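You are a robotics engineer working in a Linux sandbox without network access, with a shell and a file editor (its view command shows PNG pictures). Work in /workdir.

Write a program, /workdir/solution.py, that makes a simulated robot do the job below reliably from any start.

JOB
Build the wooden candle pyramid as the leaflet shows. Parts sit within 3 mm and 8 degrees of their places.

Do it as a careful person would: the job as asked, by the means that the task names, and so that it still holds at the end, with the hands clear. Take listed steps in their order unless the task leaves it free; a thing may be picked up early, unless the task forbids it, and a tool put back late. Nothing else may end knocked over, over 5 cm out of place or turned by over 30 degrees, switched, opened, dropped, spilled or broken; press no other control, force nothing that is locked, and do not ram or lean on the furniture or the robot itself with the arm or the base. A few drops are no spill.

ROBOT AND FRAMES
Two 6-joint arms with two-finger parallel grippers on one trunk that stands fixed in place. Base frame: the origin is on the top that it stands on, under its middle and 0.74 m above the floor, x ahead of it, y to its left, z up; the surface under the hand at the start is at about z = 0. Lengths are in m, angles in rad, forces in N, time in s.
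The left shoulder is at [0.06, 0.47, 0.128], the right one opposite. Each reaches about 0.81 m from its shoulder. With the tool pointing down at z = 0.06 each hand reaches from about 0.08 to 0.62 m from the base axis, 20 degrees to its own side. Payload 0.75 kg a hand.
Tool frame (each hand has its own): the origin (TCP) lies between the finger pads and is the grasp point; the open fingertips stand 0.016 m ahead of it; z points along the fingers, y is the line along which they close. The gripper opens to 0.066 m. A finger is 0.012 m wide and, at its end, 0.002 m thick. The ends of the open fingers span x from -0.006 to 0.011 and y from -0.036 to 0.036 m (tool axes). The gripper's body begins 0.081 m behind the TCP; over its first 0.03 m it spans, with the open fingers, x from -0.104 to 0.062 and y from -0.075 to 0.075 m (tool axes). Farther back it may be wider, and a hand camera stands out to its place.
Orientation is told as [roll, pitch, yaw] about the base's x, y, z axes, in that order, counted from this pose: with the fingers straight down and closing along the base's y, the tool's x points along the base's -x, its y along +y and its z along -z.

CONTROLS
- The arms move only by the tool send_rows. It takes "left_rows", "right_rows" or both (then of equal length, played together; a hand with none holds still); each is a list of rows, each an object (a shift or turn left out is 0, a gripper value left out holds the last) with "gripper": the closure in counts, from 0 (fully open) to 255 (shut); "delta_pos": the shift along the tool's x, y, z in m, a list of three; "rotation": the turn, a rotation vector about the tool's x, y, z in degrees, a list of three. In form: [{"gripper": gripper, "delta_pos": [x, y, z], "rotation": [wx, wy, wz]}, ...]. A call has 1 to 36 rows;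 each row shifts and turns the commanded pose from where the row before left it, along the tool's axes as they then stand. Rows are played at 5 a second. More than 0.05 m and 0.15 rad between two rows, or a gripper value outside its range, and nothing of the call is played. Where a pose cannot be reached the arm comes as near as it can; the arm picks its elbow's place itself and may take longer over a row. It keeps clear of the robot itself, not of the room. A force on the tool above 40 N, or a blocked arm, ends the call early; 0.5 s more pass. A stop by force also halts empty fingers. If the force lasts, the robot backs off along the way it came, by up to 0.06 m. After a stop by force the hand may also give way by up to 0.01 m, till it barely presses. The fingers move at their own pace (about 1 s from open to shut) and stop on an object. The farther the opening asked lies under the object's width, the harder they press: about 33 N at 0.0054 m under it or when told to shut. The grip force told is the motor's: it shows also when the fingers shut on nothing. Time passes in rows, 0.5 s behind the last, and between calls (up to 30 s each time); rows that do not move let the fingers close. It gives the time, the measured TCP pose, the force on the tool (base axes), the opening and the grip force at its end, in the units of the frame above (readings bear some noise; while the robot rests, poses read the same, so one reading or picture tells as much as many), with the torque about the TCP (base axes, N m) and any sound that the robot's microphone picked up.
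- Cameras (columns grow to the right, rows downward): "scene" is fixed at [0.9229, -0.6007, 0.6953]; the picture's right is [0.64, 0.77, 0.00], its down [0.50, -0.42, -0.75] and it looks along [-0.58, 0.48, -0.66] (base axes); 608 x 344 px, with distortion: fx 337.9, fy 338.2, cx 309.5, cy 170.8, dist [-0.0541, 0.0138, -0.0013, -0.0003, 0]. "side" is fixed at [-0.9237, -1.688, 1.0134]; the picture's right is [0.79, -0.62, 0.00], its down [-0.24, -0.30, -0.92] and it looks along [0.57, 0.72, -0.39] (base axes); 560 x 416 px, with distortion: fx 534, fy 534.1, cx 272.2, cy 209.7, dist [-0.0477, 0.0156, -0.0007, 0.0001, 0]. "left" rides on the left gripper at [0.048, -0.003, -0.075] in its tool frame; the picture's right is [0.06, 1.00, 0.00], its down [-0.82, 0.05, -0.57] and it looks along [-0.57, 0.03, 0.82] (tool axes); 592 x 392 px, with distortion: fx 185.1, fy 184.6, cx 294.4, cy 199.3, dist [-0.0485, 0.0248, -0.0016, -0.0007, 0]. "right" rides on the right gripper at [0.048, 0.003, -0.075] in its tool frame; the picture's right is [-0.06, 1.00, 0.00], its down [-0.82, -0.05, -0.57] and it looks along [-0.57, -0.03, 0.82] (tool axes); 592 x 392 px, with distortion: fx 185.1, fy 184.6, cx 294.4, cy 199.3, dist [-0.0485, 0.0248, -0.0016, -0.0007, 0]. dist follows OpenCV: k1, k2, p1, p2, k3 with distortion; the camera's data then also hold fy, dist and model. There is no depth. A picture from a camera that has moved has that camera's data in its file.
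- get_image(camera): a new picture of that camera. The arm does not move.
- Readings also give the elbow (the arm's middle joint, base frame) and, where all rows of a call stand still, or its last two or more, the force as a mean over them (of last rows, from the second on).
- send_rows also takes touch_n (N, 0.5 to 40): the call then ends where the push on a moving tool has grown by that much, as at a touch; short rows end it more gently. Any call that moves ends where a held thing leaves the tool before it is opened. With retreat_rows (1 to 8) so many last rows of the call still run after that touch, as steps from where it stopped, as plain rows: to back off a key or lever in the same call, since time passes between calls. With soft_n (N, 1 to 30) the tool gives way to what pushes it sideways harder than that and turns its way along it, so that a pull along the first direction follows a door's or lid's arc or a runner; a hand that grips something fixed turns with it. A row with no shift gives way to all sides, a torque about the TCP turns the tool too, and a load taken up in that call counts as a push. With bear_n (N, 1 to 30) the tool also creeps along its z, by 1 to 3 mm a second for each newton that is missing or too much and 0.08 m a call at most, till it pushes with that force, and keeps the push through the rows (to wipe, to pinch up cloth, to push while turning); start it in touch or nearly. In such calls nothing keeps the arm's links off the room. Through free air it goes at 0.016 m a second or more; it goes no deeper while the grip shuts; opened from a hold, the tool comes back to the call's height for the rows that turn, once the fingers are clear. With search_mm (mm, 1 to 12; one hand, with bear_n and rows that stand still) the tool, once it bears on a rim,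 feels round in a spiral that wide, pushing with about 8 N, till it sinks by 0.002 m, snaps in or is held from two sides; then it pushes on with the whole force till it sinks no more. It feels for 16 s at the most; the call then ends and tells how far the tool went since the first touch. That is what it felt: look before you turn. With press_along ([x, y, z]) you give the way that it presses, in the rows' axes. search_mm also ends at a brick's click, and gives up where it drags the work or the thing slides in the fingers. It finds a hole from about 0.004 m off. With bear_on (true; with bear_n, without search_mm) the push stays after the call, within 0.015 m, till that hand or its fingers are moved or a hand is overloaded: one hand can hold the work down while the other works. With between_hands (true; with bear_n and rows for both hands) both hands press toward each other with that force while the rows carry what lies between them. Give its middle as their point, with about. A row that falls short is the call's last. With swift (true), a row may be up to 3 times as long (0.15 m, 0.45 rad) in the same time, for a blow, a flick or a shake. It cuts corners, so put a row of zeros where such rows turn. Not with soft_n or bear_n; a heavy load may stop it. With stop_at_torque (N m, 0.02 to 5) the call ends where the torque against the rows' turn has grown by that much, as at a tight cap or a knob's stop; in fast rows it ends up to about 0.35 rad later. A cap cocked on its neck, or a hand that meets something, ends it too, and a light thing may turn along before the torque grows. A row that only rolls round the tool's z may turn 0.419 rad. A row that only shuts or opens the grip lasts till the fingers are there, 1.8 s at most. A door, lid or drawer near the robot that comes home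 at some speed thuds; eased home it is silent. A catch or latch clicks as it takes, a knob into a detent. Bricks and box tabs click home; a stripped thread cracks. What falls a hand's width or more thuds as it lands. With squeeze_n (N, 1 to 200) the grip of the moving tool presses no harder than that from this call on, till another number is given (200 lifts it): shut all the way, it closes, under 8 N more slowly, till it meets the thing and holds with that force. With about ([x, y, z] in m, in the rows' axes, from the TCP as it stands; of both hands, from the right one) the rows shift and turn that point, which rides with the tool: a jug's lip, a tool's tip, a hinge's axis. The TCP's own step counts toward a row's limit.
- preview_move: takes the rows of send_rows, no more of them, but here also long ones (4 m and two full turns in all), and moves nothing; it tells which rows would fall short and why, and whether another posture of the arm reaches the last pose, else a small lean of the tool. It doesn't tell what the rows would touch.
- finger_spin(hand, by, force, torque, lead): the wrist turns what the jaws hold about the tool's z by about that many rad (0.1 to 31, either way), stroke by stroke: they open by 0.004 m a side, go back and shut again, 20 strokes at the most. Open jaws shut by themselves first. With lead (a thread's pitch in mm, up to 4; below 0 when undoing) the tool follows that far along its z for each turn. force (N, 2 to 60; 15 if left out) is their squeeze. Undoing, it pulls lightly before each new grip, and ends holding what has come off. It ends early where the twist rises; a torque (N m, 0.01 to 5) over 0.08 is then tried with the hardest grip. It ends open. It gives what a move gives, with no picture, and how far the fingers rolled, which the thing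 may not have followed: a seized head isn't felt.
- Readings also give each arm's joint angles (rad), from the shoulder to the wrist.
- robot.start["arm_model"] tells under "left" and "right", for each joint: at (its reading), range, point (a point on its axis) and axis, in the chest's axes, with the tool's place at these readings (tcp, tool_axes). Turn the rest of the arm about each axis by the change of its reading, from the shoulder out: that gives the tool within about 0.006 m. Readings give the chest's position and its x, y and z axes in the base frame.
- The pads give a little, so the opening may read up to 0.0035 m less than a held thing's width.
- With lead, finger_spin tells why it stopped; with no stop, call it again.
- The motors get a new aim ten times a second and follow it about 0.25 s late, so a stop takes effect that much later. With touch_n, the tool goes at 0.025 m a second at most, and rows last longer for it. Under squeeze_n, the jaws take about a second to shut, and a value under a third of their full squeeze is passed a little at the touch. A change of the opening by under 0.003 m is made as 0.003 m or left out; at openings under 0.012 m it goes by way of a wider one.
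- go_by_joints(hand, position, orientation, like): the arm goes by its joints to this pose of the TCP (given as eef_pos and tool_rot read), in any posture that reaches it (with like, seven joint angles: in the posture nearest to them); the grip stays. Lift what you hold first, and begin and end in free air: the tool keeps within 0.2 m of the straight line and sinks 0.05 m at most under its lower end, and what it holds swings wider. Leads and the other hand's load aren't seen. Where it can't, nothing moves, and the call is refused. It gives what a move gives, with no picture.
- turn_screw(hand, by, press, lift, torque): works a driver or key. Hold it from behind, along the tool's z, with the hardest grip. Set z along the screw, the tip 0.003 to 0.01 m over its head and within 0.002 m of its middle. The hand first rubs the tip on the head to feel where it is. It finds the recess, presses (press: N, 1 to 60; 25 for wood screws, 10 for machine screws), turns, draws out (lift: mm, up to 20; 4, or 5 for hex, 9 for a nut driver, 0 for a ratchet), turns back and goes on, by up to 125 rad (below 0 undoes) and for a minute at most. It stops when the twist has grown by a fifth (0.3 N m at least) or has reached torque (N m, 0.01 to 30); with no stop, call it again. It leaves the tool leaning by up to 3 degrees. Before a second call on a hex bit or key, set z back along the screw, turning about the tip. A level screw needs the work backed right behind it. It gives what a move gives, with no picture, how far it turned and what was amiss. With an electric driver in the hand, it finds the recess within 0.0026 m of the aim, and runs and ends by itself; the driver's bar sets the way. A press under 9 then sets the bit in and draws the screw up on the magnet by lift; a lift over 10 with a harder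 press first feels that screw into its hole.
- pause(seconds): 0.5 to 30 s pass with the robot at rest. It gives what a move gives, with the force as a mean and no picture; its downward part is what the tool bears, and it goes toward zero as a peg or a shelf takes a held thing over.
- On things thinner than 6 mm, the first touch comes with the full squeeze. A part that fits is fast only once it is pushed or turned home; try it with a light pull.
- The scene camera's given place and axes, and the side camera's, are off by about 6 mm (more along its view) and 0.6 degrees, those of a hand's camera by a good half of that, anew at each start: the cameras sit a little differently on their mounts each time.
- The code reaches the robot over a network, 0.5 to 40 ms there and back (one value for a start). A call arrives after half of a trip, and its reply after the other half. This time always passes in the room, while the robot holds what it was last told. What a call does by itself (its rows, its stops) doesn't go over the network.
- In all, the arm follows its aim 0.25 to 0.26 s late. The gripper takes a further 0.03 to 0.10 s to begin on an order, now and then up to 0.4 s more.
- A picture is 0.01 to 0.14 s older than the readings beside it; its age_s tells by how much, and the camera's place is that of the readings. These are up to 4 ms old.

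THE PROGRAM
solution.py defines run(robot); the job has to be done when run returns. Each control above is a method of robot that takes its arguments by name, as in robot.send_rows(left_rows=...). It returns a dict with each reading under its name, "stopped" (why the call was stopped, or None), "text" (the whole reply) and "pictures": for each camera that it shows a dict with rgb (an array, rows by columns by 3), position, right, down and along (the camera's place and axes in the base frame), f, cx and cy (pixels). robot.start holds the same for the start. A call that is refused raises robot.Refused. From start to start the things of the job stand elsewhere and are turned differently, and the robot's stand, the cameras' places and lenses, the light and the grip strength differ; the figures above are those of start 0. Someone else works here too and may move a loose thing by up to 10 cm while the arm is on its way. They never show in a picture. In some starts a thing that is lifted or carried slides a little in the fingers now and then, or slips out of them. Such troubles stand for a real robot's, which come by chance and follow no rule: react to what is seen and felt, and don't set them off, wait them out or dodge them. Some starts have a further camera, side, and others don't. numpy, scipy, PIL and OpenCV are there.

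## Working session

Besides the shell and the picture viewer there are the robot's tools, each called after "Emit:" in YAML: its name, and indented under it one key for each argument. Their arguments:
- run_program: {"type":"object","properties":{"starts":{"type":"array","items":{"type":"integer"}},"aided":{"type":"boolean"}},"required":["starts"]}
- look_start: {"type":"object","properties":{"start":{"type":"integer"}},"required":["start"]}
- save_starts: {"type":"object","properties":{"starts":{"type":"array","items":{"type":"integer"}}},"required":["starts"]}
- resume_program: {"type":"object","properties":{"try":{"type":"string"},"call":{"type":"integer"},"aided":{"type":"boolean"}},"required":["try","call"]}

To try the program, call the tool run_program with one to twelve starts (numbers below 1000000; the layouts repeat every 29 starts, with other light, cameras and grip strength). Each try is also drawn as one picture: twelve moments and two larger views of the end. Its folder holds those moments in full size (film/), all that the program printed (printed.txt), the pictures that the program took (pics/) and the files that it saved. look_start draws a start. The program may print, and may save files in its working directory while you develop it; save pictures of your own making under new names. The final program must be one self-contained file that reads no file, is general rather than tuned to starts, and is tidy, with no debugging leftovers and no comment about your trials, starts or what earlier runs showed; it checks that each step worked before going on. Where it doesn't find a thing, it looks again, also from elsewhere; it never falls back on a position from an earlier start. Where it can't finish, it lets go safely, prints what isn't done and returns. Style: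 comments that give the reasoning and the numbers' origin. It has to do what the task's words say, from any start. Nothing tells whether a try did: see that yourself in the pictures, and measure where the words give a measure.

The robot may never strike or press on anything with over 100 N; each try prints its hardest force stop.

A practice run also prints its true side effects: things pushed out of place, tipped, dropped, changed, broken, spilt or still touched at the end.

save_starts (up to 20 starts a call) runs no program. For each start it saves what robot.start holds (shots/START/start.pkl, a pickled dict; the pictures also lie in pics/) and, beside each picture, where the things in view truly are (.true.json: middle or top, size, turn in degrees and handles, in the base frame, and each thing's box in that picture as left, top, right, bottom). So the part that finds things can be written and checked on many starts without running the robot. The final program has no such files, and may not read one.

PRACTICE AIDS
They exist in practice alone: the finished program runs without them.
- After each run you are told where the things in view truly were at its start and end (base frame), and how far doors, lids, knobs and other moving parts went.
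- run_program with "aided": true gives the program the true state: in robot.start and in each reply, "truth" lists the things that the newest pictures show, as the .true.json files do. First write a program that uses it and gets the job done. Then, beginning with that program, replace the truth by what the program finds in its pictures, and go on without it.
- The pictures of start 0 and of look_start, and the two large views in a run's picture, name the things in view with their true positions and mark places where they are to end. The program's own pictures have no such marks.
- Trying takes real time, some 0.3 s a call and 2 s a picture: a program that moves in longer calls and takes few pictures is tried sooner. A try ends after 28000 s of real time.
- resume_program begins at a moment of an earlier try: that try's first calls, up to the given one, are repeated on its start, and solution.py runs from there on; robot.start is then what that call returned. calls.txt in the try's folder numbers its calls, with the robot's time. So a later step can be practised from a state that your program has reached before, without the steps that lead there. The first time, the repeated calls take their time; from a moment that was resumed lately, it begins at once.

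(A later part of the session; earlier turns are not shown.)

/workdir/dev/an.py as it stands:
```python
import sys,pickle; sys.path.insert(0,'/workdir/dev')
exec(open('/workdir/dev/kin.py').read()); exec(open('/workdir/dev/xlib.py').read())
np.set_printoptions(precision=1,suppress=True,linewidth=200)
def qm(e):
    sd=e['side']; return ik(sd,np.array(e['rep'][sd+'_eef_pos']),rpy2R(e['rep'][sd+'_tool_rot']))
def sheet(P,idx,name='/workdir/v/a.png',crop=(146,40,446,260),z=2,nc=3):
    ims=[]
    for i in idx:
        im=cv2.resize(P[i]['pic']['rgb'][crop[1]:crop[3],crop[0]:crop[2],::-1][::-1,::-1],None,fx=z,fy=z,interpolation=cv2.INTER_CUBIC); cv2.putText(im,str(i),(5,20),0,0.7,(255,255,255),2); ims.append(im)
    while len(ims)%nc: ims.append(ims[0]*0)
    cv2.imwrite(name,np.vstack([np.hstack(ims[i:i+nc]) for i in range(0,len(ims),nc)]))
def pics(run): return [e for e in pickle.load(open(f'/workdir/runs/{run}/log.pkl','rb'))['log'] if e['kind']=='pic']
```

```bash
cd /workdir; cat dev/pmodels.py dev/ba.py dev/scene17.py; cat dev/par.json
```

```text
# parametric shapes for offline measuring (mm)
def ring(r,n,a0=0): return [(r*np.cos(a0+2*np.pi*k/n),r*np.sin(a0+2*np.pi*k/n)) for k in range(n)]
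def prism(poly,z0,z1): return [(x,y,z) for z in(z0,z1) for x,y in poly]
def rect(x0,x1,y0,y1): return [(x0,y0),(x1,y0),(x1,y1),(x0,y1)]
def turned(V,a): return np.array(V)@rz(a).T
def tube(ro,ri,z0,z1,zb): return [(ro,z0),(ro,z1),(ri,z1),(ri,zb),(0,zb)]
def marks(poly,z): return [(x,y,z) for x,y in poly]
class PS(dict): __getattr__=dict.__getitem__
PAR={
'base':PS(R=101,h=14,sr=70,so=13,si=8.4,sh=26,cr=85,do=15.5,dh=16,co=10.5,ci=7.4,ch=26,pr=2.5,ph=22),
'turntable':PS(R=46,z0=4,h=12,rr=31,ro=12,ri=9,rh=16,hx=4.2,H=150),
'rack':PS(w=52,l=82,h=8,ro=13,ri=9,rh=16,co=12.5,ci=8.5,ch=16),
'pillar':PS(r0=7.5,z0=14,r1=6,z1=18,r2=8,z2=24,r3=6.5,z3=32,r4=8,z4=60,r5=7.5,z5=80,r6=6.5,z6=95,r7=8,z7=102,z8=110,tr=4,H=122),
'candle':PS(r=7,z0=60,r1=5,z1=66,H=70,r2=1.5),
'tree':PS(r0=8,z0=8,r1=12,z1=11,r2=7.5,z2=22,r3=10,z3=23,r4=5.5,z4=33,r5=7.5,z5=34,H=52),
'snowman':PS(r0=8.5,z0=8,r1=8,z1=9,r2=10.5,z2=13,r3=11.5,z3=19,r4=10.5,z4=25,r5=6.5,z5=31,r6=8,z6=36,r7=7,z7=42,r8=8.5,z8=44,r9=5,H=52),
'bell':PS(r0=8.5,z0=8,r1=12,z1=9,r2=11.5,z2=12,r3=9.5,z3=20,r4=9,z4=34,r5=7,z5=39,r6=3,z6=42,r7=3.5,z7=45,H=48),
'yoke':PS(R=22,H=14,h=12,w=11,L=82,hr=70,r=4.6,rc=5),
'hub':PS(R=31,z0=14,h=40,br=8.5,bi=4.3,H=48,s0=16,s1=26.5,sw=2.7),
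'vane':PS(px=4.5,py=2.2,pz=16,x0=-4.5,x1=34,w=3,h=12,b0=27,bw0=7,b1=77,bw1=19,b2=85.5,bw2=10,bt=1.2,tw=-38,bz=6),
'rail':PS(x0=-11,x1=37,L=140,h=26,px0=-14,px1=37,ph=8,pL=140,sx=5.3,sy=2.8),
'holder':PS(R=22,h=4,ro=8.5,ri=4.5,H=12),
'star':PS(sr=3.6,cz=30,R=16,r=7.5,t=3),
'finger':PS(ax=10,bx=-1,tz=15.5,ey=6,ex=21,ez=-40,fx=-17,fy=7,fz=-60,oy=21,ty=2,ty0=0),
}
def build(n,p,counts=None):
    L,Hs=[],[]; O=(0,0)
    if n=='base':
        L=[(O,[(0,0),(p.R,0),(p.R,p.h),(0,p.h)]),(O,[(p.pr,p.h),(p.pr,p.ph),(0,p.ph)])]
        L+=[(c,tube(p.so,p.si,p.h,p.sh,p.h+.1)) for c in ring(p.sr,3)]
        L+=[(c,[(p.do,p.h),(p.do,p.dh)]+tube(p.co,p.ci,p.dh,p.ch,p.dh)) for c in ring(p.cr,3,np.pi/3)]
    if n=='turntable':
        L=[(O,[(0,p.z0),(p.R,p.z0),(p.R,p.h),(0,p.h)])]+[(c,tube(p.ro,p.ri,p.h,p.rh,p.h+.1)) for c in ring(p.rr,3)]
        Hs=[prism(ring(p.hx,6,HEX),p.h,p.H)]
    if n=='rack':
        Hs=[prism(rect(-p.w,p.w,-p.l,p.l),0,p.h)]
        L=[((30,y),tube(p.ro,p.ri,p.h,p.rh,p.h+.1)) for y in(-60,0,60)]+[((-30,y),tube(p.co,p.ci,p.h,p.ch,p.h+.1)) for y in(-60,0,60)]
    if n=='pillar': L=[(O,[(0,0),(p.r0,0)]+[(p[f'r{i}'],p[f'z{i}']) for i in range(8)]+[(p.r7,p.z8),(p.tr,p.z8),(p.tr,p.H),(0,p.H)])]
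    if n=='candle': L=[(O,[(0,0),(p.r,0),(p.r,p.z0),(p.r1,p.z1),(p.r2,p.H),(0,p.H)])]
    if n=='tree': L=[(O,[(0,0),(p.r0,0)]+[(p[f'r{i}'],p[f'z{i}']) for i in range(6)]+[(0,p.H)])]
    if n=='snowman': L=[(O,[(0,0),(p.r0,0)]+[(p[f'r{i}'],p[f'z{i}']) for i in range(8)]+[(p.r8,p.z7),(p.r8,p.z8),(p.r9,p.z8),(p.r9,p.H),(0,p.H)])]
    if n=='bell': L=[(O,[(0,0),(p.r0,0)]+[(p[f'r{i}'],p[f'z{i}']) for i in range(8)]+[(0,p.H)])]
    if n=='yoke':
        L=[(O,[(0,0),(p.R,0),(p.R,p.H),(p.rc,p.H),(p.rc,p.H-.01)])]+[(c,[(p.r+.01,p.h+.01),(p.r,p.h+.01),(p.r,p.h)]) for c in ring(p.hr,3)]
        Hs=[turned(prism(rect(10,p.L,-p.w,p.w),0,p.h),k*2*np.pi/3) for k in range(3)]
    if n=='hub':
        L=[(O,[(0,p.z0),(p.R,p.z0),(p.R,p.h),(0,p.h)]),(O,tube(p.br,p.bi,p.h,p.H,p.h))]
        Hs=[turned(prism(rect(p.s0,p.s1,-p.sw,p.sw),p.h-8,p.h+.03),k*np.pi/3) for k in range(6)]
    if n=='vane':
        B=np.array(prism([(p.b0,-p.bw0),(p.b1,-p.bw1),(p.b2,-p.bw2),(p.b2,p.bw2),(p.b1,p.bw1),(p.b0,p.bw0)],-p.bt,p.bt))@rx(np.radians(p.tw)).T+[0,0,p.bz]
        Hs=[prism(rect(-p.px,p.px,-p.py,p.py),-p.pz,1),prism(rect(p.x0,p.x1,-p.w,p.w),0,p.h),B]
    if n=='rail':
        Hs=[prism(rect(p.x0,p.x1,-p.L,p.L),1,p.h),prism(rect(p.px0,p.px1,-p.pL,p.pL),0,p.ph)]+[prism(rect(-p.sx,p.sx,y-p.sy,y+p.sy),p.h-8,p.h+.03) for y in range(-125,126,50)]
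    if n=='holder': L=[(O,[(0,0),(p.R,0),(p.R,p.h)]+tube(p.ro,p.ri,p.h,p.H,p.h))]
    if n=='star':
        L=[(O,[(0,0),(p.sr,0),(p.sr,p.cz-p.r),(0,p.cz-p.r)])]
        for k in range(5):
            a=np.pi/2+k*2*np.pi/5; K=[(0,0)]+[(r*np.cos(a+d),r*np.sin(a+d)) for r,d in((p.r,-np.pi/5),(p.R,0),(p.r,np.pi/5))]
            Hs.append([(x,y,z+p.cz) for y in(-p.t,p.t) for x,z in K])
    if n in('finger','finger2'):
        V=np.array([(p.ax,p.ty0,p.tz),(p.bx,p.ty0,p.tz),(p.ex,p.ey,p.ez),(p.fx,p.fy,p.fz),(p.ex,p.oy,p.ez),(p.fx,p.oy+8,p.fz)])
        Hs=[V*[1,1 if n=='finger' else -1,1]]
    return Shape(L,Hs,counts=counts)
HEX=0.0
exec(open('/workdir/dev/an.py').read()); exec(open('/workdir/dev/geom.py').read()); exec(open('/workdir/dev/pmodels.py').read())
from scipy.spatial import cKDTree
import json
if os.path.exists('/workdir/dev/par.json'):
    for k,v in json.load(open('/workdir/dev/par.json')).items(): PAR[k].update({a:b for a,b in v.items() if a in PAR[k]})
SH={}
def rebuild():
    for n in PAR: SH[n]=build(n,PAR[n])
    SH['finger2']=build('finger2',PAR['finger'])
    V=np.array([(23,5,-36),(-19,5,-36),(23,24,-36),(-19,24,-36),(24,5,-85),(-19,5,-85),(24,45,-85),(-19,45,-85),(24,42,-48),(-19,42,-48)])
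    SH['root']=Shape([],[V]); SH['root2']=Shape([],[V*[1,-1,1]])
rebuild()
def visible(pic,items,k):
    n,T=items[k]; eye=inv(T)[:3,3]; sh=SH[n]
    P,Tn,ok,out=sh.edges(eye); idx=np.flatnonzero(ok); Pc=apply(T,P[idx]); uv=pic.project(Pc)
    m=pic.inside(Pc,uv); idx,Pc,uv=idx[m],Pc[m],uv[m]
    t=unit(pic.project(Pc+1e-4*Tn[idx]@T[:3,:3].T)-uv); nrm=np.c_[-t[:,1],t[:,0]]
    vis=np.ones(len(idx),bool)
    for j,(n2,T2) in enumerate(items):
        I=inv(T2); vis[vis]&=~SH[n2].hides(I[:3,3],apply(I,Pc[vis]))
        if j!=k and n2[:4] in('fing','root'):
            for sg in(-1,1):
                off=np.c_[nrm*sg*3/185*Pc[:,2:],np.zeros(len(Pc))]
                if n[:4]!='fing' or n2[:4]=='root': vis[vis]&=~SH[n2].hides(I[:3,3],apply(I,(Pc+off)[vis]))
    return dict(idx=idx[vis],P=P[idx[vis]],uv=uv[vis],n=nrm[vis],out=out[idx[vis]],z=Pc[vis,2])
def crowd(V):
    uv=np.vstack([v['uv'] for v in V]); n=np.vstack([v['n'] for v in V]); z=np.concatenate([v['z'] for v in V]); w=np.ones(len(uv))
    if len(uv)>1:
        i,j=cKDTree(uv).query_pairs(3.6,output_type='ndarray').T; d=uv[j]-uv[i]
        for a,b in((i,j),(j,i)):
            dn=np.abs((d*n[a]).sum(1)); bad=(dn>0.7)&(dn<2.6)&(np.abs((n[a]*n[b]).sum(1))>0.8); w[a[bad]]=0.15
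    k=0
    for v in V: v['w']=w[k:k+len(v['uv'])]; k+=len(v['uv'])
def dproj(pic,Pc,n):
    return np.stack([((pic.project(Pc+1e-5*e)-pic.project(Pc-1e-5*e))*n).sum(1)/2e-5 for e in np.eye(3)],1)
def match(off,st,r,sig):
    d=off-r[:,None]; s=st**2/(st**2+12**2); sc=s*st**0.3/(1+(d/sig)**2)**2; k=sc.argmax(1); a=np.arange(len(k))
    return d[a,k],s[a,k]/(1+(d[a,k]/sig)**2)**2
def draw(pic,items,z=3,crop=None):
    im=cv2.resize(pic.rgb[:,:,::-1],None,fx=z,fy=z,interpolation=cv2.INTER_CUBIC)
    for k,(n,T) in enumerate(items):
        if n[:4]=='root': continue
        v=visible(pic,items,k)
        for u in v['uv']: cv2.circle(im,tuple(np.round(((u+.5)*z-.5)*4).astype(int)),4,(255,0,0),-1,cv2.LINE_AA,2)
    if crop: im=im[crop[1]*z:crop[3]*z,crop[0]*z:crop[2]*z]
    return im[::-1,::-1].copy()
def step(T,d): return pose(T[:3,3]+d[:3],rot(d[3:])@T[:3,:3])
def coarse(pic,items,use,rng=22):
    V=[visible(pic,items,k) for k in use]; uv=np.vstack([v['uv'] for v in V]); n=np.vstack([v['n'] for v in V])
    if len(uv)<10: return np.zeros(3)
    Pc=np.vstack([apply(items[k][1],v['P']) for k,v in zip(use,V)]); s=max(1,len(uv)//400); Pc,n=Pc[::s],n[::s]
    b=cv2.GaussianBlur(pic.img,(0,0),1.3); gx,gy=cv2.Sobel(b,-1,1,0)/8,cv2.Sobel(b,-1,0,1)/8
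    G=np.dstack([(gx*gx).sum(2),(gx*gy).sum(2),(gy*gy).sum(2)]); G=G/(G[...,0]+G[...,2]+60)[...,None]; G=np.dstack([G[...,0]-G[...,2],2*G[...,1]])
    c2=np.c_[n[:,0]**2-n[:,1]**2,2*n[:,0]*n[:,1]]; best=(-9,None)
    A=np.array([(a,b_,c) for a in np.arange(-rng,rng+1,2)/185 for b_ in np.arange(-rng,rng+1,2)/185 for c in np.radians(np.arange(-4.5,4.6,1.5))])
    Rs=Rot.from_rotvec(A).as_matrix(); U=pic.project(np.einsum('kij,nj->kni',Rs,Pc)).astype(np.float32)
    sc=(cv2.remap(G,U[...,0],U[...,1],cv2.INTER_LINEAR)*c2).sum((1,2))
    return A[sc.argmax()]
import scipy.sparse as sp, scipy.sparse.linalg as spl
class View:
    def __init__(s,e,bodies,key=''):
        s.e=e; s.pic=Picture(e['pic']); s.side=e['cam']; s.bodies=bodies; s.key=key
        s.tool=pose(e['rep'][s.side+'_eef_pos'],rpy2R(e['rep'][s.side+'_tool_rot'])); s.gap=e['rep'][s.side+'_finger_gap']
        s.C=s.pic.told.copy(); s.C0=s.C.copy(); s.good=1
    def items(s,C=None):
        C=s.C if C is None else C; M=inv(MOUNT[s.key+s.side]) if s.key+s.side in MOUNT else inv(s.pic.told)@s.tool
        F=[(n+k,M@pose([0,sg*s.gap/2,0])) for n in('finger','root') for k,sg in(('',1),('2',-1))]
        return [(b[0],inv(C)@b[1]) for b in s.bodies]+F
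    def use(s,items,maxd=0.45): return [k for k in range(len(s.bodies)) if np.linalg.norm(items[k][1][:3,3])<maxd and items[k][1][2,3]>-0.05]
MOUNT={}
def fit_view(v,C,sched=((12,6),(10,4),(6,2.5),(4,1.5),(3,1.0)),W=None):
    W=np.diag(np.r_[[1/0.008**2]*3,[1/0.06**2]*3]) if W is None else W
    for reach,sig in sched:
        items=v.items(C); U=v.use(items); V=[visible(v.pic,items,k) for k in U]
        if not V or sum(len(x['uv']) for x in V)<10: return C,0
        crowd(V); X=np.vstack([apply(v.bodies[k][1],x['P']) for k,x in zip(U,V)]); uv,n,w0=[np.concatenate([x[k] for x in V]) for k in('uv','n','w')]
        off,st=v.pic.peaks(uv,n,reach)
        for it in range(4):
            Pc=apply(inv(C),X); r=((v.pic.project(Pc)-uv)*n).sum(1); d,w=match(off,st,r,sig); w=w*w0
            g=dproj(v.pic,Pc,n)@C[:3,:3].T; J=-np.c_[g,np.cross(X-C[:3,3],g)]
            e=np.r_[C[:3,3]-v.C0[:3,3],rotvec(C[:3,:3]@v.C0[:3,:3].T)]
            C=step(C,np.linalg.solve(J.T@(J*w[:,None])/sig**2+W,J.T@(w*d)/sig**2-W@e))
    return C,w.sum()/w0.sum()
def bundle(views,free,sig,reach,shape_sig=1.0,fixed=()):
    bodies={id(b):b for v in views for b in v.bodies}; bi={k:6*len(views)+6*i for i,k in enumerate(bodies)}
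    N=6*len(views)+6*len(bodies); pi={}
    for n in free:
        for a in PAR[n]:
            if (n,a) not in fixed: pi[n,a]=N; N+=1
    PSH={k:build(k[0],PS({**PAR[k[0]],k[1]:PAR[k[0]][k[1]]+0.02}),SH[k[0]].counts) for k in pi}
    Hm=np.zeros((N,N)); b=np.zeros(N); stats={}
    for iv,v in enumerate(views):
        items=v.items(); U=v.use(items); V=[visible(v.pic,items,k) for k in U]
        if V: crowd(V)
        v.info=np.zeros((6,6)); tw=t0=0
        for k,x in zip(U,V):
            if len(x['uv'])<3: continue
            n,T=items[k]; B=v.bodies[k]; off,st=v.pic.peaks(x['uv'],x['n'],reach); d,w=match(off,st,np.zeros(len(off)),sig); w=w*x['w']; tw+=w.sum(); t0+=x['w'].sum()
            stats.setdefault(n,[]).append((w.sum(),x['w'].sum(),(w*d*d).sum()))
            Pc=apply(T,x['P']); X=apply(B[1],x['P']); gc=dproj(v.pic,Pc,x['n']); g=gc@v.C[:3,:3].T
            cols=[-np.c_[g,np.cross(X-v.C[:3,3],g)],np.c_[g,np.cross(X-B[1][:3,3],g)]]; ix=list(range(6*iv,6*iv+6))+list(range(bi[id(B)],bi[id(B)]+6))
            eye=inv(T)[:3,3]
            for key in pi:
                if key[0]==n:
                    E=PSH[key].edges(eye)[0]; E0=SH[n].edges(eye)[0]
                    if len(E)!=len(E0): continue
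                    dP=(E[x['idx']]-x['P'])/0.02; dP[np.linalg.norm(dP,axis=1)>0.02]=0
                    cols.append(((dP@T[:3,:3].T)*gc).sum(1)[:,None]); ix.append(pi[key])
            J=np.hstack(cols); A=J.T@(J*w[:,None])/sig**2; Hm[np.ix_(ix,ix)]+=A; b[ix]+=J.T@(w*d)/sig**2; v.info+=A[:6,:6]
        v.good=tw/max(t0,1); s=slice(6*iv,6*iv+6); W=np.diag(np.r_[[1/v.ps[0]**2]*3,[1/v.ps[1]**2]*3])
        Hm[s,s]+=W; b[s]-=W@np.r_[v.C[:3,3]-v.C0[:3,3],rotvec(v.C[:3,:3]@v.C0[:3,:3].T)]
    for k,B in bodies.items():
        if len(B)<3: B.append(B[1].copy())
        if len(B)<4: B.append([4e-4,4e-4,2e-5,1e-4,1e-4,0.02] if B[0] not in('rail','vane','star','holder','pillar','candle') else [0.01,0.01,2e-5,1e-4,1e-4,0.2] if B[0] in('rail','holder') else [4e-4,4e-4,2e-5,0.01,0.01,0.02] if B[0] in('pillar','candle') else [0.01,0.01,0.003,0.1,0.1,0.2])
        s=slice(bi[k],bi[k]+6); W=np.diag(1/np.array(B[3])**2); Hm[s,s]+=W; b[s]-=W@np.r_[B[1][:3,3]-B[2][:3,3],rotvec(B[1][:3,:3]@B[2][:3,:3].T)]
    for k,i in pi.items(): Hm[i,i]+=1/shape_sig**2
    d=np.linalg.solve(Hm,b)
    for iv,v in enumerate(views): v.C=step(v.C,d[6*iv:6*iv+6])
    for k,B in bodies.items(): B[1]=step(B[1],d[bi[k]:bi[k]+6])
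    for k,i in pi.items(): PAR[k[0]][k[1]]=float(PAR[k[0]][k[1]]+np.clip(d[i],-2,2))
    rebuild()
    return {n:(round(float(np.sum(s,0)[0]/np.sum(s,0)[1]),2),round(float(np.sqrt(np.sum(s,0)[2]/np.sum(s,0)[0])),2)) for n,s in stats.items()}
def savepar(): json.dump(PAR,open('/workdir/dev/par.json','w'))
def showpar(*ns):
    for n in ns: print(n,' '.join(f'{a}={b:.2f}' for a,b in PAR[n].items()))
def fit_fingers(views,free=False):
    key=views[0].key+views[0].side; v=views[0]
    M=MOUNT.get(key,inv(v.tool)@v.pic.told); M0=inv(v.tool)@v.pic.told
    for sig in (4,3,2,1.5,1,1,0.7,0.7):
        keys=[a for a in PAR['finger'] if a not in('oy','ty','ty0','tz','ax')] if free else []; N=6+len(keys); Hm=np.zeros((N,N)); b=np.zeros(N)
        for v in views:
            items=[('finger',inv(M)@pose([0,v.gap/2,0])),('finger2',inv(M)@pose([0,-v.gap/2,0]))]
            for k in(0,1):
                x=visible(v.pic,items,k); m=x['out']&(x['P'][:,2]>-0.03); x={a:c[m] for a,c in x.items()}
                if not m.any(): continue
                n,T=items[k]; off,st=v.pic.peaks(x['uv'],x['n'],8); d,w=match(off,st,np.zeros(len(off)),sig)
                Pc=apply(T,x['P']); gc=dproj(v.pic,Pc,x['n']); g=gc@M[:3,:3].T; X=apply(M,Pc); cols=[-np.c_[g,np.cross(X-M[:3,3],g)]]
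                for a in keys:
                    E=build(n,PS({**PAR['finger'],a:PAR['finger'][a]+0.001}),SH[n].counts).edges(inv(T)[:3,3])[0]
                    cols.append(((((E[x['idx']]-x['P'])/0.001)@T[:3,:3].T)*gc).sum(1)[:,None])
                J=np.hstack(cols); Hm+=J.T@(J*w[:,None])/sig**2; b+=J.T@(w*d)/sig**2
        W=np.diag(np.r_[[1/0.002**2]*3,[1/0.005**2]*3,[1.]*len(keys)]); Hm+=W; b[:6]-=W[:6,:6]@np.r_[M[:3,3]-M0[:3,3],rotvec(M[:3,:3]@M0[:3,:3].T)]
        dd=np.linalg.solve(Hm,b); M=step(M,dd[:6])
        for a,x in zip(keys,dd[6:]): PAR['finger'][a]+=float(x)
        if free: rebuild()
    MOUNT[key]=M
    return np.r_[(M[:3,3]-M0[:3,3])*1e3,np.degrees(rotvec(M[:3,:3]@M0[:3,:3].T))],np.sqrt((w*d*d).sum()/w.sum())
def Z(x,y,z,deg): return pose([x,y,z],rz(np.radians(deg)))
def scene_from_truth(T):
    B=[]; pil=[t for t in T if 'pillar' in t['name']]; can=[t for t in T if 'candle' in t['name']]
    for t in T:
        n=t['name'].split()[-1]; x,y,z=t['centre']; a=t['yaw']
        if n=='base': B.append([n,Z(x,y,0,a+90)])
        elif n=='turntable': B.append([n,Z(x,y,0,a-90)])
        elif n=='yoke': B.append([n,Z(x,y,0,a+90)@pose([-0.0157,0,0])])
        elif n=='hub': B.append([n,Z(x,y,0,a+90)])
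        elif n in('pillar','candle'): B.append([n,Z(x,y,0.008,0)])
        elif n!='vane': B.append([n,Z(x,y,0,0)])
    c=np.mean([t['centre'] for t in pil+can],0); B.append(['rack',Z(c[0],c[1],0,pil[0]['yaw']+90)])
    return B
{"base": {"R": 101, "h": 14, "sr": 70, "so": 13, "si": 8.4, "sh": 26, "cr": 85, "do": 15.5, "dh": 16, "co": 10.5, "ci": 7.4, "ch": 26, "pr": 2.5, "ph": 22}, "turntable": {"R": 46, "z0": 4, "h": 12, "rr": 31, "ro": 12, "ri": 9, "rh": 16, "hx": 4.2, "H": 150}, "rack": {"w": 52, "l": 82, "h": 8, "ro": 13, "ri": 9, "rh": 16, "co": 12.5, "ci": 8.5, "ch": 16}, "pillar": {"r0": 7.5, "z0": 14, "r1": 6, "z1": 18, "r2": 8, "z2": 24, "r3": 6.5, "z3": 32, "r4": 8, "z4": 60, "r5": 7.5, "z5": 80, "r6": 6.5, "z6": 95, "r7": 8, "z7": 102, "z8": 110, "tr": 4, "H": 122}, "candle": {"r": 7, "z0": 60, "r1": 5, "z1": 66, "H": 70, "r2": 1.5}, "tree": {"r0": 8, "z0": 8, "r1": 12, "z1": 11, "r2": 7.5, "z2": 22, "r3": 10, "z3": 23, "r4": 5.5, "z4": 33, "r5": 7.5, "z5": 34, "H": 52}, "snowman": {"r0": 8.5, "z0": 8, "r1": 8, "z1": 9, "r2": 10.5, "z2": 13, "r3": 11.5, "z3": 19, "r4": 10.5, "z4": 25, "r5": 6.5, "z5": 31, "r6": 8, "z6": 36, "r7": 7, "z7": 42, "r8": 8.5, "z8": 44, "r9": 5, "H": 52}, "bell": {"r0": 8.5, "z0": 8, "r1": 12, "z1": 9, "r2": 11.5, "z2": 12, "r3": 9.5, "z3": 20, "r4": 9, "z4": 34, "r5": 7, "z5": 39, "r6": 3, "z6": 42, "r7": 3.5, "z7": 45, "H": 48}, "yoke": {"R": 22, "H": 14, "h": 12, "w": 11, "L": 82, "hr": 70, "r": 4.6, "rc": 5}, "hub": {"R": 31, "z0": 14, "h": 40, "br": 8.5, "bi": 4.3, "H": 48, "s0": 16, "s1": 26.5, "sw": 2.7}, "vane": {"px": 4.5, "py": 2.2, "pz": 16, "x0": -4.5, "x1": 34, "w": 3, "h": 12, "b0": 27, "bw0": 7, "b1": 77, "bw1": 19, "b2": 85.5, "bw2": 10, "bt": 1.2, "tw": -38, "bz": 6}, "rail": {"x0": -11, "x1": 37, "L": 140, "h": 26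, "px0": -14, "px1": 37, "ph": 8, "pL": 140, "sx": 5.3, "sy": 2.8}, "holder": {"R": 22, "h": 4, "ro": 8.5, "ri": 4.5, "H": 12}, "star": {"sr": 3.6, "cz": 30, "R": 16, "r": 7.5, "t": 3}, "finger": {"ax": 10, "bx": 0.5521132032907968, "tz": 15.5, "ey": 6.0, "ex": 20.19049164235794, "ez": -33.618669145246905, "fx": -24.41104591312995, "fy": 6.785654361200743, "fz": -58.03265092724864, "oy": 21, "ty": 2, "ty0": 0}}
```

```bash
cd /workdir; cat dev/xlib.py dev/an.py lay.py; cat dev/x3.py
```

```text
import pickle, time, os, sys, cv2
from scipy.spatial.transform import Rotation as Rot
R0=np.diag([-1.,1,-1])
def rpy2R(r): return Rot.from_euler('xyz',r).as_matrix()@R0
def R2rpy(R): return Rot.from_matrix(R@R0).as_euler('xyz')
def rvec(R): return Rot.from_matrix(R).as_rotvec()
LOG=[]
class H:
    def __init__(s,robot,side):
        s.r=robot; s.side=side; s.last=robot.start
        s.p,s.R=s.meas(); s.q=ik(side,s.p,s.R)
    def meas(s):
        return np.array(s.last[s.side+'_eef_pos']),rpy2R(s.last[s.side+'_tool_rot'])
    def rows(s,qs,grip=None):
        rows=[]
        for q in qs:
            p1,R1=fk(s.side,q); n=1
            while True:
                P=[fk(s.side,s.q+(q-s.q)*i/n) for i in range(n+1)]
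                if all(np.linalg.norm(a[0]-b[0])<0.048 and np.linalg.norm(rvec(a[1].T@b[1]))<0.145 for a,b in zip(P,P[1:])): break
                n+=1
            for a,b in zip(P,P[1:]):
                row=dict(delta_pos=(a[1].T@(b[0]-a[0])).tolist(),rotation=np.degrees(rvec(a[1].T@b[1])).tolist())
                if grip is not None: row['gripper']=grip
                rows.append(row)
            s.q=np.array(q)
        s.p,s.R=fk(s.side,s.q)
        return rows
    def goq(s,qs,grip=None,tag='',**kw):
        rows=s.rows(qs,grip)
        for i in range(0,len(rows),36):
            s.last=s.r.send_rows(**{s.side+'_rows':rows[i:i+36]},**kw)
        LOG.append(dict(kind='move',side=s.side,tag=tag,q=s.q.copy(),qs=qs,rep={k:v for k,v in s.last.items() if k not in('pictures','truth')}))
        m=s.meas()[0]
        if s.last['stopped'] or np.linalg.norm(m-s.p)>0.03: print(s.side,tag,s.p.round(3),m,s.last['stopped'],[l for l in s.last['text'].split('\n') if not any(l.startswith(k) for k in('left_','right_','clock','chest'))])
        return s.last
    def ok(s,p,R):
        q=ik(s.side,np.array(p,float),R)
        if q is None or abs(q[5])>2.95 or q[2]<0.3 or q[2]>2.9 or q[1]>1.15 or q[1]<-1.7 or q[4]>2.1 or q[4]<0.25 or abs(q[3])>2.5: return None
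        return q
    def go(s,p,R,**kw):
        return s.goq([ik(s.side,np.array(p,float),R)],**kw)
    def pic(s,name=None,tag=''):
        name=name or s.side
        r=s.r.get_image(camera=name)
        LOG.append(dict(kind='pic',side=s.side,cam=name,tag=tag,pic=r['pictures'][name],truth=r.get('truth'),rep={k:v for k,v in s.last.items() if k not in('pictures','truth')}))
        return r
    def view(s,target,yaw,pitch,dist,off=0.3,roll=0):
        R=rz(yaw)@rpy2R([roll,-pitch,0])
        ray=np.array([-np.sin(off),0,np.cos(off)])
        return np.array(target)-R@(np.array([0.048,0,-0.075])+dist*ray),R
def save(robot):
    pickle.dump(dict(start=robot.start,log=LOG),open('log.pkl','wb'))
import sys,pickle; sys.path.insert(0,'/workdir/dev')
exec(open('/workdir/dev/kin.py').read()); exec(open('/workdir/dev/xlib.py').read())
np.set_printoptions(precision=1,suppress=True,linewidth=200)
def qm(e):
    sd=e['side']; return ik(sd,np.array(e['rep'][sd+'_eef_pos']),rpy2R(e['rep'][sd+'_tool_rot']))
def sheet(P,idx,name='/workdir/v/a.png',crop=(146,40,446,260),z=2,nc=3):
    ims=[]
    for i in idx:
        im=cv2.resize(P[i]['pic']['rgb'][crop[1]:crop[3],crop[0]:crop[2],::-1][::-1,::-1],None,fx=z,fy=z,interpolation=cv2.INTER_CUBIC); cv2.putText(im,str(i),(5,20),0,0.7,(255,255,255),2); ims.append(im)
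    while len(ims)%nc: ims.append(ims[0]*0)
    cv2.imwrite(name,np.vstack([np.hstack(ims[i:i+nc]) for i in range(0,len(ims),nc)]))
def pics(run): return [e for e in pickle.load(open(f'/workdir/runs/{run}/log.pkl','rb'))['log'] if e['kind']=='pic']
import json,glob,sys
def truth(s):
    T={}
    for f in glob.glob(f'shots/{s}/pics/*.true.json'):
        for t in json.load(open(f))['things']:
            T[(t['name'],tuple(t['centre']))]=t
    return sorted(T.values(),key=lambda t:t['name'])
if __name__=='__main__':
  for s in range(0,31):
    print('--',s, end=' ')
    for t in truth(s):
        n=t['name'].split()[-1][:4]
        print(f"{n}({t['centre'][0]*1000:.0f},{t['centre'][1]*1000:.0f}" + (f",z{t['centre'][2]*1000:.0f},y{t['yaw']:.0f},t{t['tilt']}" if n=='vane' else f",y{t['yaw']:.0f}" if n in('base','turn','yoke','star') else '')+')',end=' ') if n not in('cand',) else None
    print()
def run(robot):
    A=H(robot,'right'); B=H(robot,'left')
    B.go([0.25,0.4,0.25],rpy2R([0,0,0]))
    p=[0.33,-0.05,0.2]; h=np.arctan2(p[1]+0.47,p[0]-0.06)
    q=ik('right',np.array(p),rz(h)@rpy2R([0,-0.5,0]))
    A.goq([q],tag='go')
    for k in range(5):
        A.goq([q+0.05],tag='B'); A.goq([q],tag='A')
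    for k in range(3):
        A.goq([q+0.05]*4,tag='B4'); A.goq([q]*4,tag='A4')
    for k in range(24):
        A.goq([q-(k+1)*1e-3],tag='fine')
    for g in (0,50,100,150,200,230,255,0):
        A.goq([A.q,A.q],grip=g,tag='grip'); A.pic(tag='finger')
    def tour(A,c,top,n,views,dmin=0.11):
        g=SIDE[A.side]; h=np.arctan2(c[1]-0.47*g,c[0]-0.06)
        for dy,pit,roll in views:
            for dist in np.arange(dmin,0.3,0.01):
                p,R=A.view(c,h+dy,pit,dist,0.35,roll)
                if p[2]>top+0.025: break
            q=A.ok(p,R)
            if q is None: continue
            A.goq([q,q],tag='tour'); A.pic(tag=n)
    V=((0,0,0),(0,0.55,0),(1.0,0.45,0),(1.8,0.1,0),(0,-0.3,0),(-1.0,0.45,0),(-2.0,0.1,0))
    def hub():
        return np.array([t for t in A.pic('scene',tag='scene')['truth'] if 'hub' in t['name']][0]['centre'])
    c=hub(); A.go(c+[0,0,0.13],rpy2R([0,0,0])); A.pic(tag='hub'); c=hub()
    tour(A,c+[0,0,0.012],0.048,'hub',V+((0,0.75,0),))
    A.go(A.p+[0,0,0.08],A.R)
    tour(A,np.array([0.44,-0.23,0.03]),0.07,'rail',V,0.17)
    A.go([0.25,-0.35,0.2],rpy2R([0,0,0]))
    B.go([0.36,0.2,0.22],rpy2R([0,0,-0.7]))
    tour(B,np.array([0.403,0.118,0.035]),0.065,'star',((0,0,0),(0,0.55,0),(0.8,0.55,0),(0,-0.3,0)))
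    B.go([0.36,0.12,0.2],rpy2R([0,0,-0.7]))
    save(robot)
```

View /workdir/start0/pics/000_scene.png

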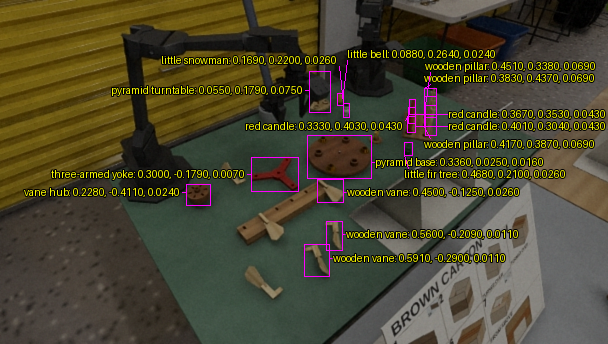

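```bash
cd /workdir; ls v runs/005_start0 runs/005_start0/pics runs/007_start17 | head -80; python3 lay.py
```

```text
runs/005_start0:
calls.txt
film
film.png
log.pkl
pics
printed.txt
solution.py

runs/005_start0/pics:
000_left.json
000_left.png
000_right.json
000_right.png
000_scene.json
000_scene.png
000_side.json
000_side.png
005_left.json
005_left.png
007_left.json
007_left.png
009_left.json
009_left.png
011_left.json
011_left.png
013_left.json
013_left.png
016_left.json
016_left.png
018_left.json
018_left.png
020_left.json
020_left.png
022_left.json
022_left.png
025_left.json
025_left.png
027_left.json
027_left.png

runs/007_start17:
calls.txt
film
film.png
log.pkl
pics
printed.txt
solution.py

v:
a.png
r0.png
r1.png
r2.png
r3.png
s0_left.png
s0_right.png
s0_scene.png
s0_side.png
scenes0.png
scenes12.png
scenes18.png
scenes6.png
-- 0 bell(88,264) tree(468,210) snow(169,220) base(336,25,y-92) turn(55,179,y-84) yoke(300,-179,y-89) hub(228,-411) pill(383,437) pill(417,387) pill(451,338) vane(450,-125,z26,y0,t0) vane(560,-209,z11,y-40,t85) vane(591,-290,z11,y-24,t85) 
-- 1 bell(260,547) tree(161,146) snow(250,244) base(316,66,y-94) turn(90,294,y97) yoke(251,-135,y-90) hub(170,-351) pill(395,457) pill(399,397) pill(404,337) vane(147,-72,z11,y40,t85) vane(-14,-94,z11,y163,t85) vane(293,-359,z11,y102,t85) 
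-- 2 bell(210,355) tree(520,510) snow(278,412) base(351,89,y-91) turn(312,545,y90) yoke(296,-152,y-91) hub(285,-290) pill(426,427) pill(430,367) pill(435,308) vane(450,-75,z26,y0,t0) vane(450,-125,z26,y0,t0) vane(53,-198,z11,y-107,t85) 
-- 3 bell(185,101) tree(219,35) snow(99,331) base(367,25,y-92) turn(189,230,y34) yoke(301,-185,y-90) hub(474,-469) pill(470,380) pill(470,320) pill(470,260) vane(86,-86,z11,y-131,t85) vane(121,-174,z11,y-171,t85) vane(539,-277,z11,y-56,t85) 
-- 4 bell(402,13) tree(191,382) snow(193,438) base(190,27,y-101) turn(170,251,y61) yoke(188,-203,y91) hub(520,-460) pill(407,387) pill(420,329) pill(433,270) vane(413,-77,z11,y2,t85) vane(279,-362,z11,y-20,t85) vane(346,-253,z20,y-2,t28) 
-- 5 bell(169,301) tree(254,178) snow(343,384) base(348,-65,y-90) turn(148,72,y42) yoke(218,-281,y77) hub(232,-431) pill(457,273) pill(450,214) pill(443,154) vane(452,-214,z26,y-1,t0) vane(451,-264,z26,y-1,t0) vane(458,-388,z11,y-108,t85) 
-- 6 bell(456,483) tree(479,352) snow(45,313) base(211,20,y-89) turn(173,339,y161) yoke(202,-230,y-92) hub(42,-298) pill(350,366) pill(350,306) pill(351,246) vane(347,-123,z26,y1,t0) vane(334,-248,z27,y126,t6) vane(453,-211,z11,y65,t85) 
-- 7 bell(200,439) tree(457,421) snow(393,168) base(257,36,y-88) turn(176,347,y112) yoke(163,-185,y-61) hub(198,-370) pill(345,390) pill(352,330) pill(359,271) vane(350,-125,z26,y0,t0) vane(-31,-330,z11,y-69,t85) vane(530,-245,z11,y43,t85) 
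-- 8 bell(272,220) tree(504,347) snow(214,211) base(365,17,y-94) turn(150,112,y94) yoke(300,-185,y-90) hub(288,-318) pill(404,377) pill(409,317) pill(414,258) vane(210,-434,z11,y-177,t85) vane(415,-438,z11,y167,t85) vane(505,-240,z11,y65,t85) 
-- 9 bell(379,178) tree(312,407) snow(223,184) base(265,26,y6) turn(199,350,y-172) yoke(301,-185,y-90) hub(454,-514) pill(460,367) pill(460,307) pill(461,247) vane(450,-125,z26,y0,t0) vane(450,-175,z26,y0,t0) vane(414,-403,z20,y81,t28) 
-- 10 bell(449,440) tree(375,187) snow(421,502) base(240,56,y-89) turn(223,325,y-83) yoke(210,-350,y91) hub(343,-380) pill(430,380) pill(441,321) pill(452,262) vane(174,-194,z11,y-90,t85) vane(471,-235,z11,y-101,t85) vane(323,-140,z11,y56,t85) 
-- 11 bell(476,-87) tree(323,365) snow(133,285) base(328,-67,y-91) turn(180,153,y37) yoke(299,-276,y-91) hub(249,-457) pill(423,288) pill(414,229) pill(405,170) vane(382,-628,z11,y-65,t85) vane(120,-274,z11,y68,t85) vane(488,-283,z11,y13,t85) 
-- 12 bell(219,160) tree(284,239) snow(548,292) base(345,-79,y-95) turn(313,110,y-80) yoke(300,-285,y-90) hub(127,-87) pill(468,294) pill(467,234) pill(467,174) vane(430,-288,z27,y-124,t6) vane(331,-439,z11,y-13,t85) vane(542,-474,z11,y-75,t85) 
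-- 13 bell(238,360) tree(367,506) snow(316,337) base(291,53,y0) turn(286,259,y179) yoke(300,-175,y-82) hub(163,-289) pill(468,386) pill(471,326) pill(473,266) vane(340,-463,z11,y-99,t85) vane(450,-175,z26,y0,t0) vane(490,-10,z11,y92,t85) 
-- 14 bell(430,114) tree(313,211) snow(191,420) base(340,-20,y-90) turn(135,311,y104) yoke(196,-220,y-171) hub(213,-417) pill(377,391) pill(379,331) pill(381,271) vane(167,42,z11,y-17,t85) vane(557,-223,z11,y46,t85) vane(593,-383,z11,y-13,t85) 
-- 15 bell(238,284) tree(197,492) snow(548,472) base(361,79,y-89) turn(91,281,y-177) yoke(250,-199,y1) hub(80,-220) pill(452,443) pill(442,384) pill(433,325) vane(450,-75,z26,y0,t0) vane(622,-366,z11,y-40,t85) vane(582,-183,z11,y-57,t85) 
-- 16 bell(134,315) tree(335,344) snow(288,142) base(239,-49,y171) turn(190,172,y132) yoke(207,-286,y19) hub(643,-347) pill(471,272) pill(472,212) pill(474,152) vane(265,-524,z11,y153,t85) vane(445,-128,z11,y-118,t85) vane(523,-327,z11,y-52,t85) 
-- 17 bell(306,505) tree(430,151) snow(261,361) base(290,47,y-90) turn(303,219,y91) yoke(303,-205,y-85) hub(263,-345) pill(456,395) pill(465,336) pill(474,277) vane(468,-105,z26,y-1,t0) vane(559,-265,z11,y-36,t85) vane(68,-215,z11,y-146,t85) 
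-- 18 bell(190,417) tree(543,407) snow(225,531) base(210,109,y-180) turn(150,326,y55) yoke(242,-123,y-91) hub(274,-264) pill(386,433) pill(372,375) pill(358,316) vane(386,79,z11,y79,t85) vane(260,-420,z11,y-2,t85) vane(518,-148,z11,y-95,t85) 
-- 19 bell(445,500) tree(73,108) snow(227,403) base(240,80,y-90) turn(36,211,y0) yoke(159,-139,y-32) hub(215,-281) pill(382,414) pill(373,355) pill(365,295) vane(325,-99,z27,y-178,t5) vane(50,-310,z11,y-36,t85) vane(348,-155,z26,y1,t0) 
-- 20 bell(331,399) tree(205,-149) snow(420,125) base(340,-20,y-90) turn(204,219,y-102) yoke(300,-218,y-90) hub(169,-355) pill(470,327) pill(469,267) pill(468,207) vane(632,-209,z11,y88,t85) vane(468,-209,z11,y-96,t85) vane(450,-274,z26,y-1,t0) 
-- 21 bell(242,411) tree(260,165) snow(477,337) base(275,23,y-88) turn(217,272,y78) yoke(82,-291,y10) hub(243,-441) pill(414,388) pill(396,331) pill(377,274) vane(400,-125,z26,y0,t0) vane(400,-175,z26,y0,t0) vane(531,-246,z11,y67,t85) 
-- 22 bell(132,290) tree(182,192) snow(326,348) base(352,81,y-95) turn(569,463,y-63) yoke(301,-135,y-90) hub(211,-412) pill(470,430) pill(470,370) pill(470,310) vane(603,-218,z11,y-25,t85) vane(432,-139,z27,y150,t6) vane(313,-355,z11,y-175,t85) 
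-- 23 bell(208,415) tree(357,331) snow(165,332) base(297,41,y-89) turn(295,239,y86) yoke(273,-184,y-89) hub(267,-325) pill(475,389) pill(474,329) pill(473,269) vane(568,-224,z11,y-134,t85) vane(435,-149,z28,y150,t23) vane(353,-501,z11,y-31,t85) 
-- 24 bell(473,529) tree(165,219) snow(275,436) base(369,85,y-92) turn(229,535,y-144) yoke(295,-120,y-97) hub(436,-408) pill(404,454) pill(418,395) pill(431,337) vane(450,-75,z26,y0,t0) vane(100,-50,z11,y-76,t85) vane(560,-244,z11,y20,t85) 
-- 25 bell(294,319) tree(302,442) snow(224,243) base(394,22,y92) turn(576,400,y165) yoke(301,-185,y-90) hub(190,-356) pill(416,387) pill(420,327) pill(425,267) vane(154,28,z11,y21,t85) vane(603,-233,z11,y-29,t85) vane(428,-148,z27,y-127,t4) 
-- 26 bell(278,332) tree(529,427) snow(280,242) base(333,19,y-90) turn(144,217,y-51) yoke(300,-185,y-90) hub(203,-362) pill(431,395) pill(415,337) pill(399,280) vane(450,-125,z26,y0,t0) vane(533,-183,z11,y122,t85) vane(382,-420,z12,y26,t16) 
-- 27 bell(321,280) tree(431,343) snow(231,350) base(338,-85,y-92) turn(167,114,y-12) yoke(300,-285,y-90) hub(306,-422) pill(470,280) pill(470,220) pill(470,160) vane(100,-63,z11,y114,t85) vane(197,-269,z11,y42,t85) vane(438,-358,z21,y-163,t30) 
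-- 28 bell(253,339) tree(309,227) snow(254,493) base(311,84,y89) turn(50,254,y-75) yoke(185,-174,y79) hub(151,-321) pill(379,469) pill(385,409) pill(391,350) vane(399,-455,z11,y-77,t85) vane(400,-125,z26,y0,t0) vane(529,-192,z11,y-25,t85) 
-- 29 bell(88,264) tree(468,210) snow(169,220) base(336,25,y-92) turn(55,179,y-84) yoke(301,-179,y-89) hub(228,-411) pill(383,437) pill(417,388) pill(451,338) vane(450,-125,z26,y0,t0) vane(560,-209,z11,y-40,t85) vane(591,-290,z11,y-24,t85) 
-- 30 bell(261,547) tree(161,145) snow(250,244) base(316,66,y-94) turn(90,294,y97) yoke(250,-135,y-90) hub(169,-351) pill(395,457) pill(400,397) pill(404,337) vane(147,-72,z11,y40,t85) vane(-14,-94,z11,y163,t85) vane(293,-359,z11,y102,t85) 
```

```bash
cd /workdir; cat > /tmp/a.py <<'E'
exec(open('/workdir/dev/an.py').read())
P=pics('005_start0')
print(len(P))
sheet(P,range(min(6,len(P))),crop=(0,0,592,392),z=1,nc=3)
P=pics('007_start17')
sheet(P,[1,2,8,15,22,23,29,36,43,54,55,67],name='/workdir/v/b.png',nc=3)
E
python3 /tmp/a.py
```

```text
11
```

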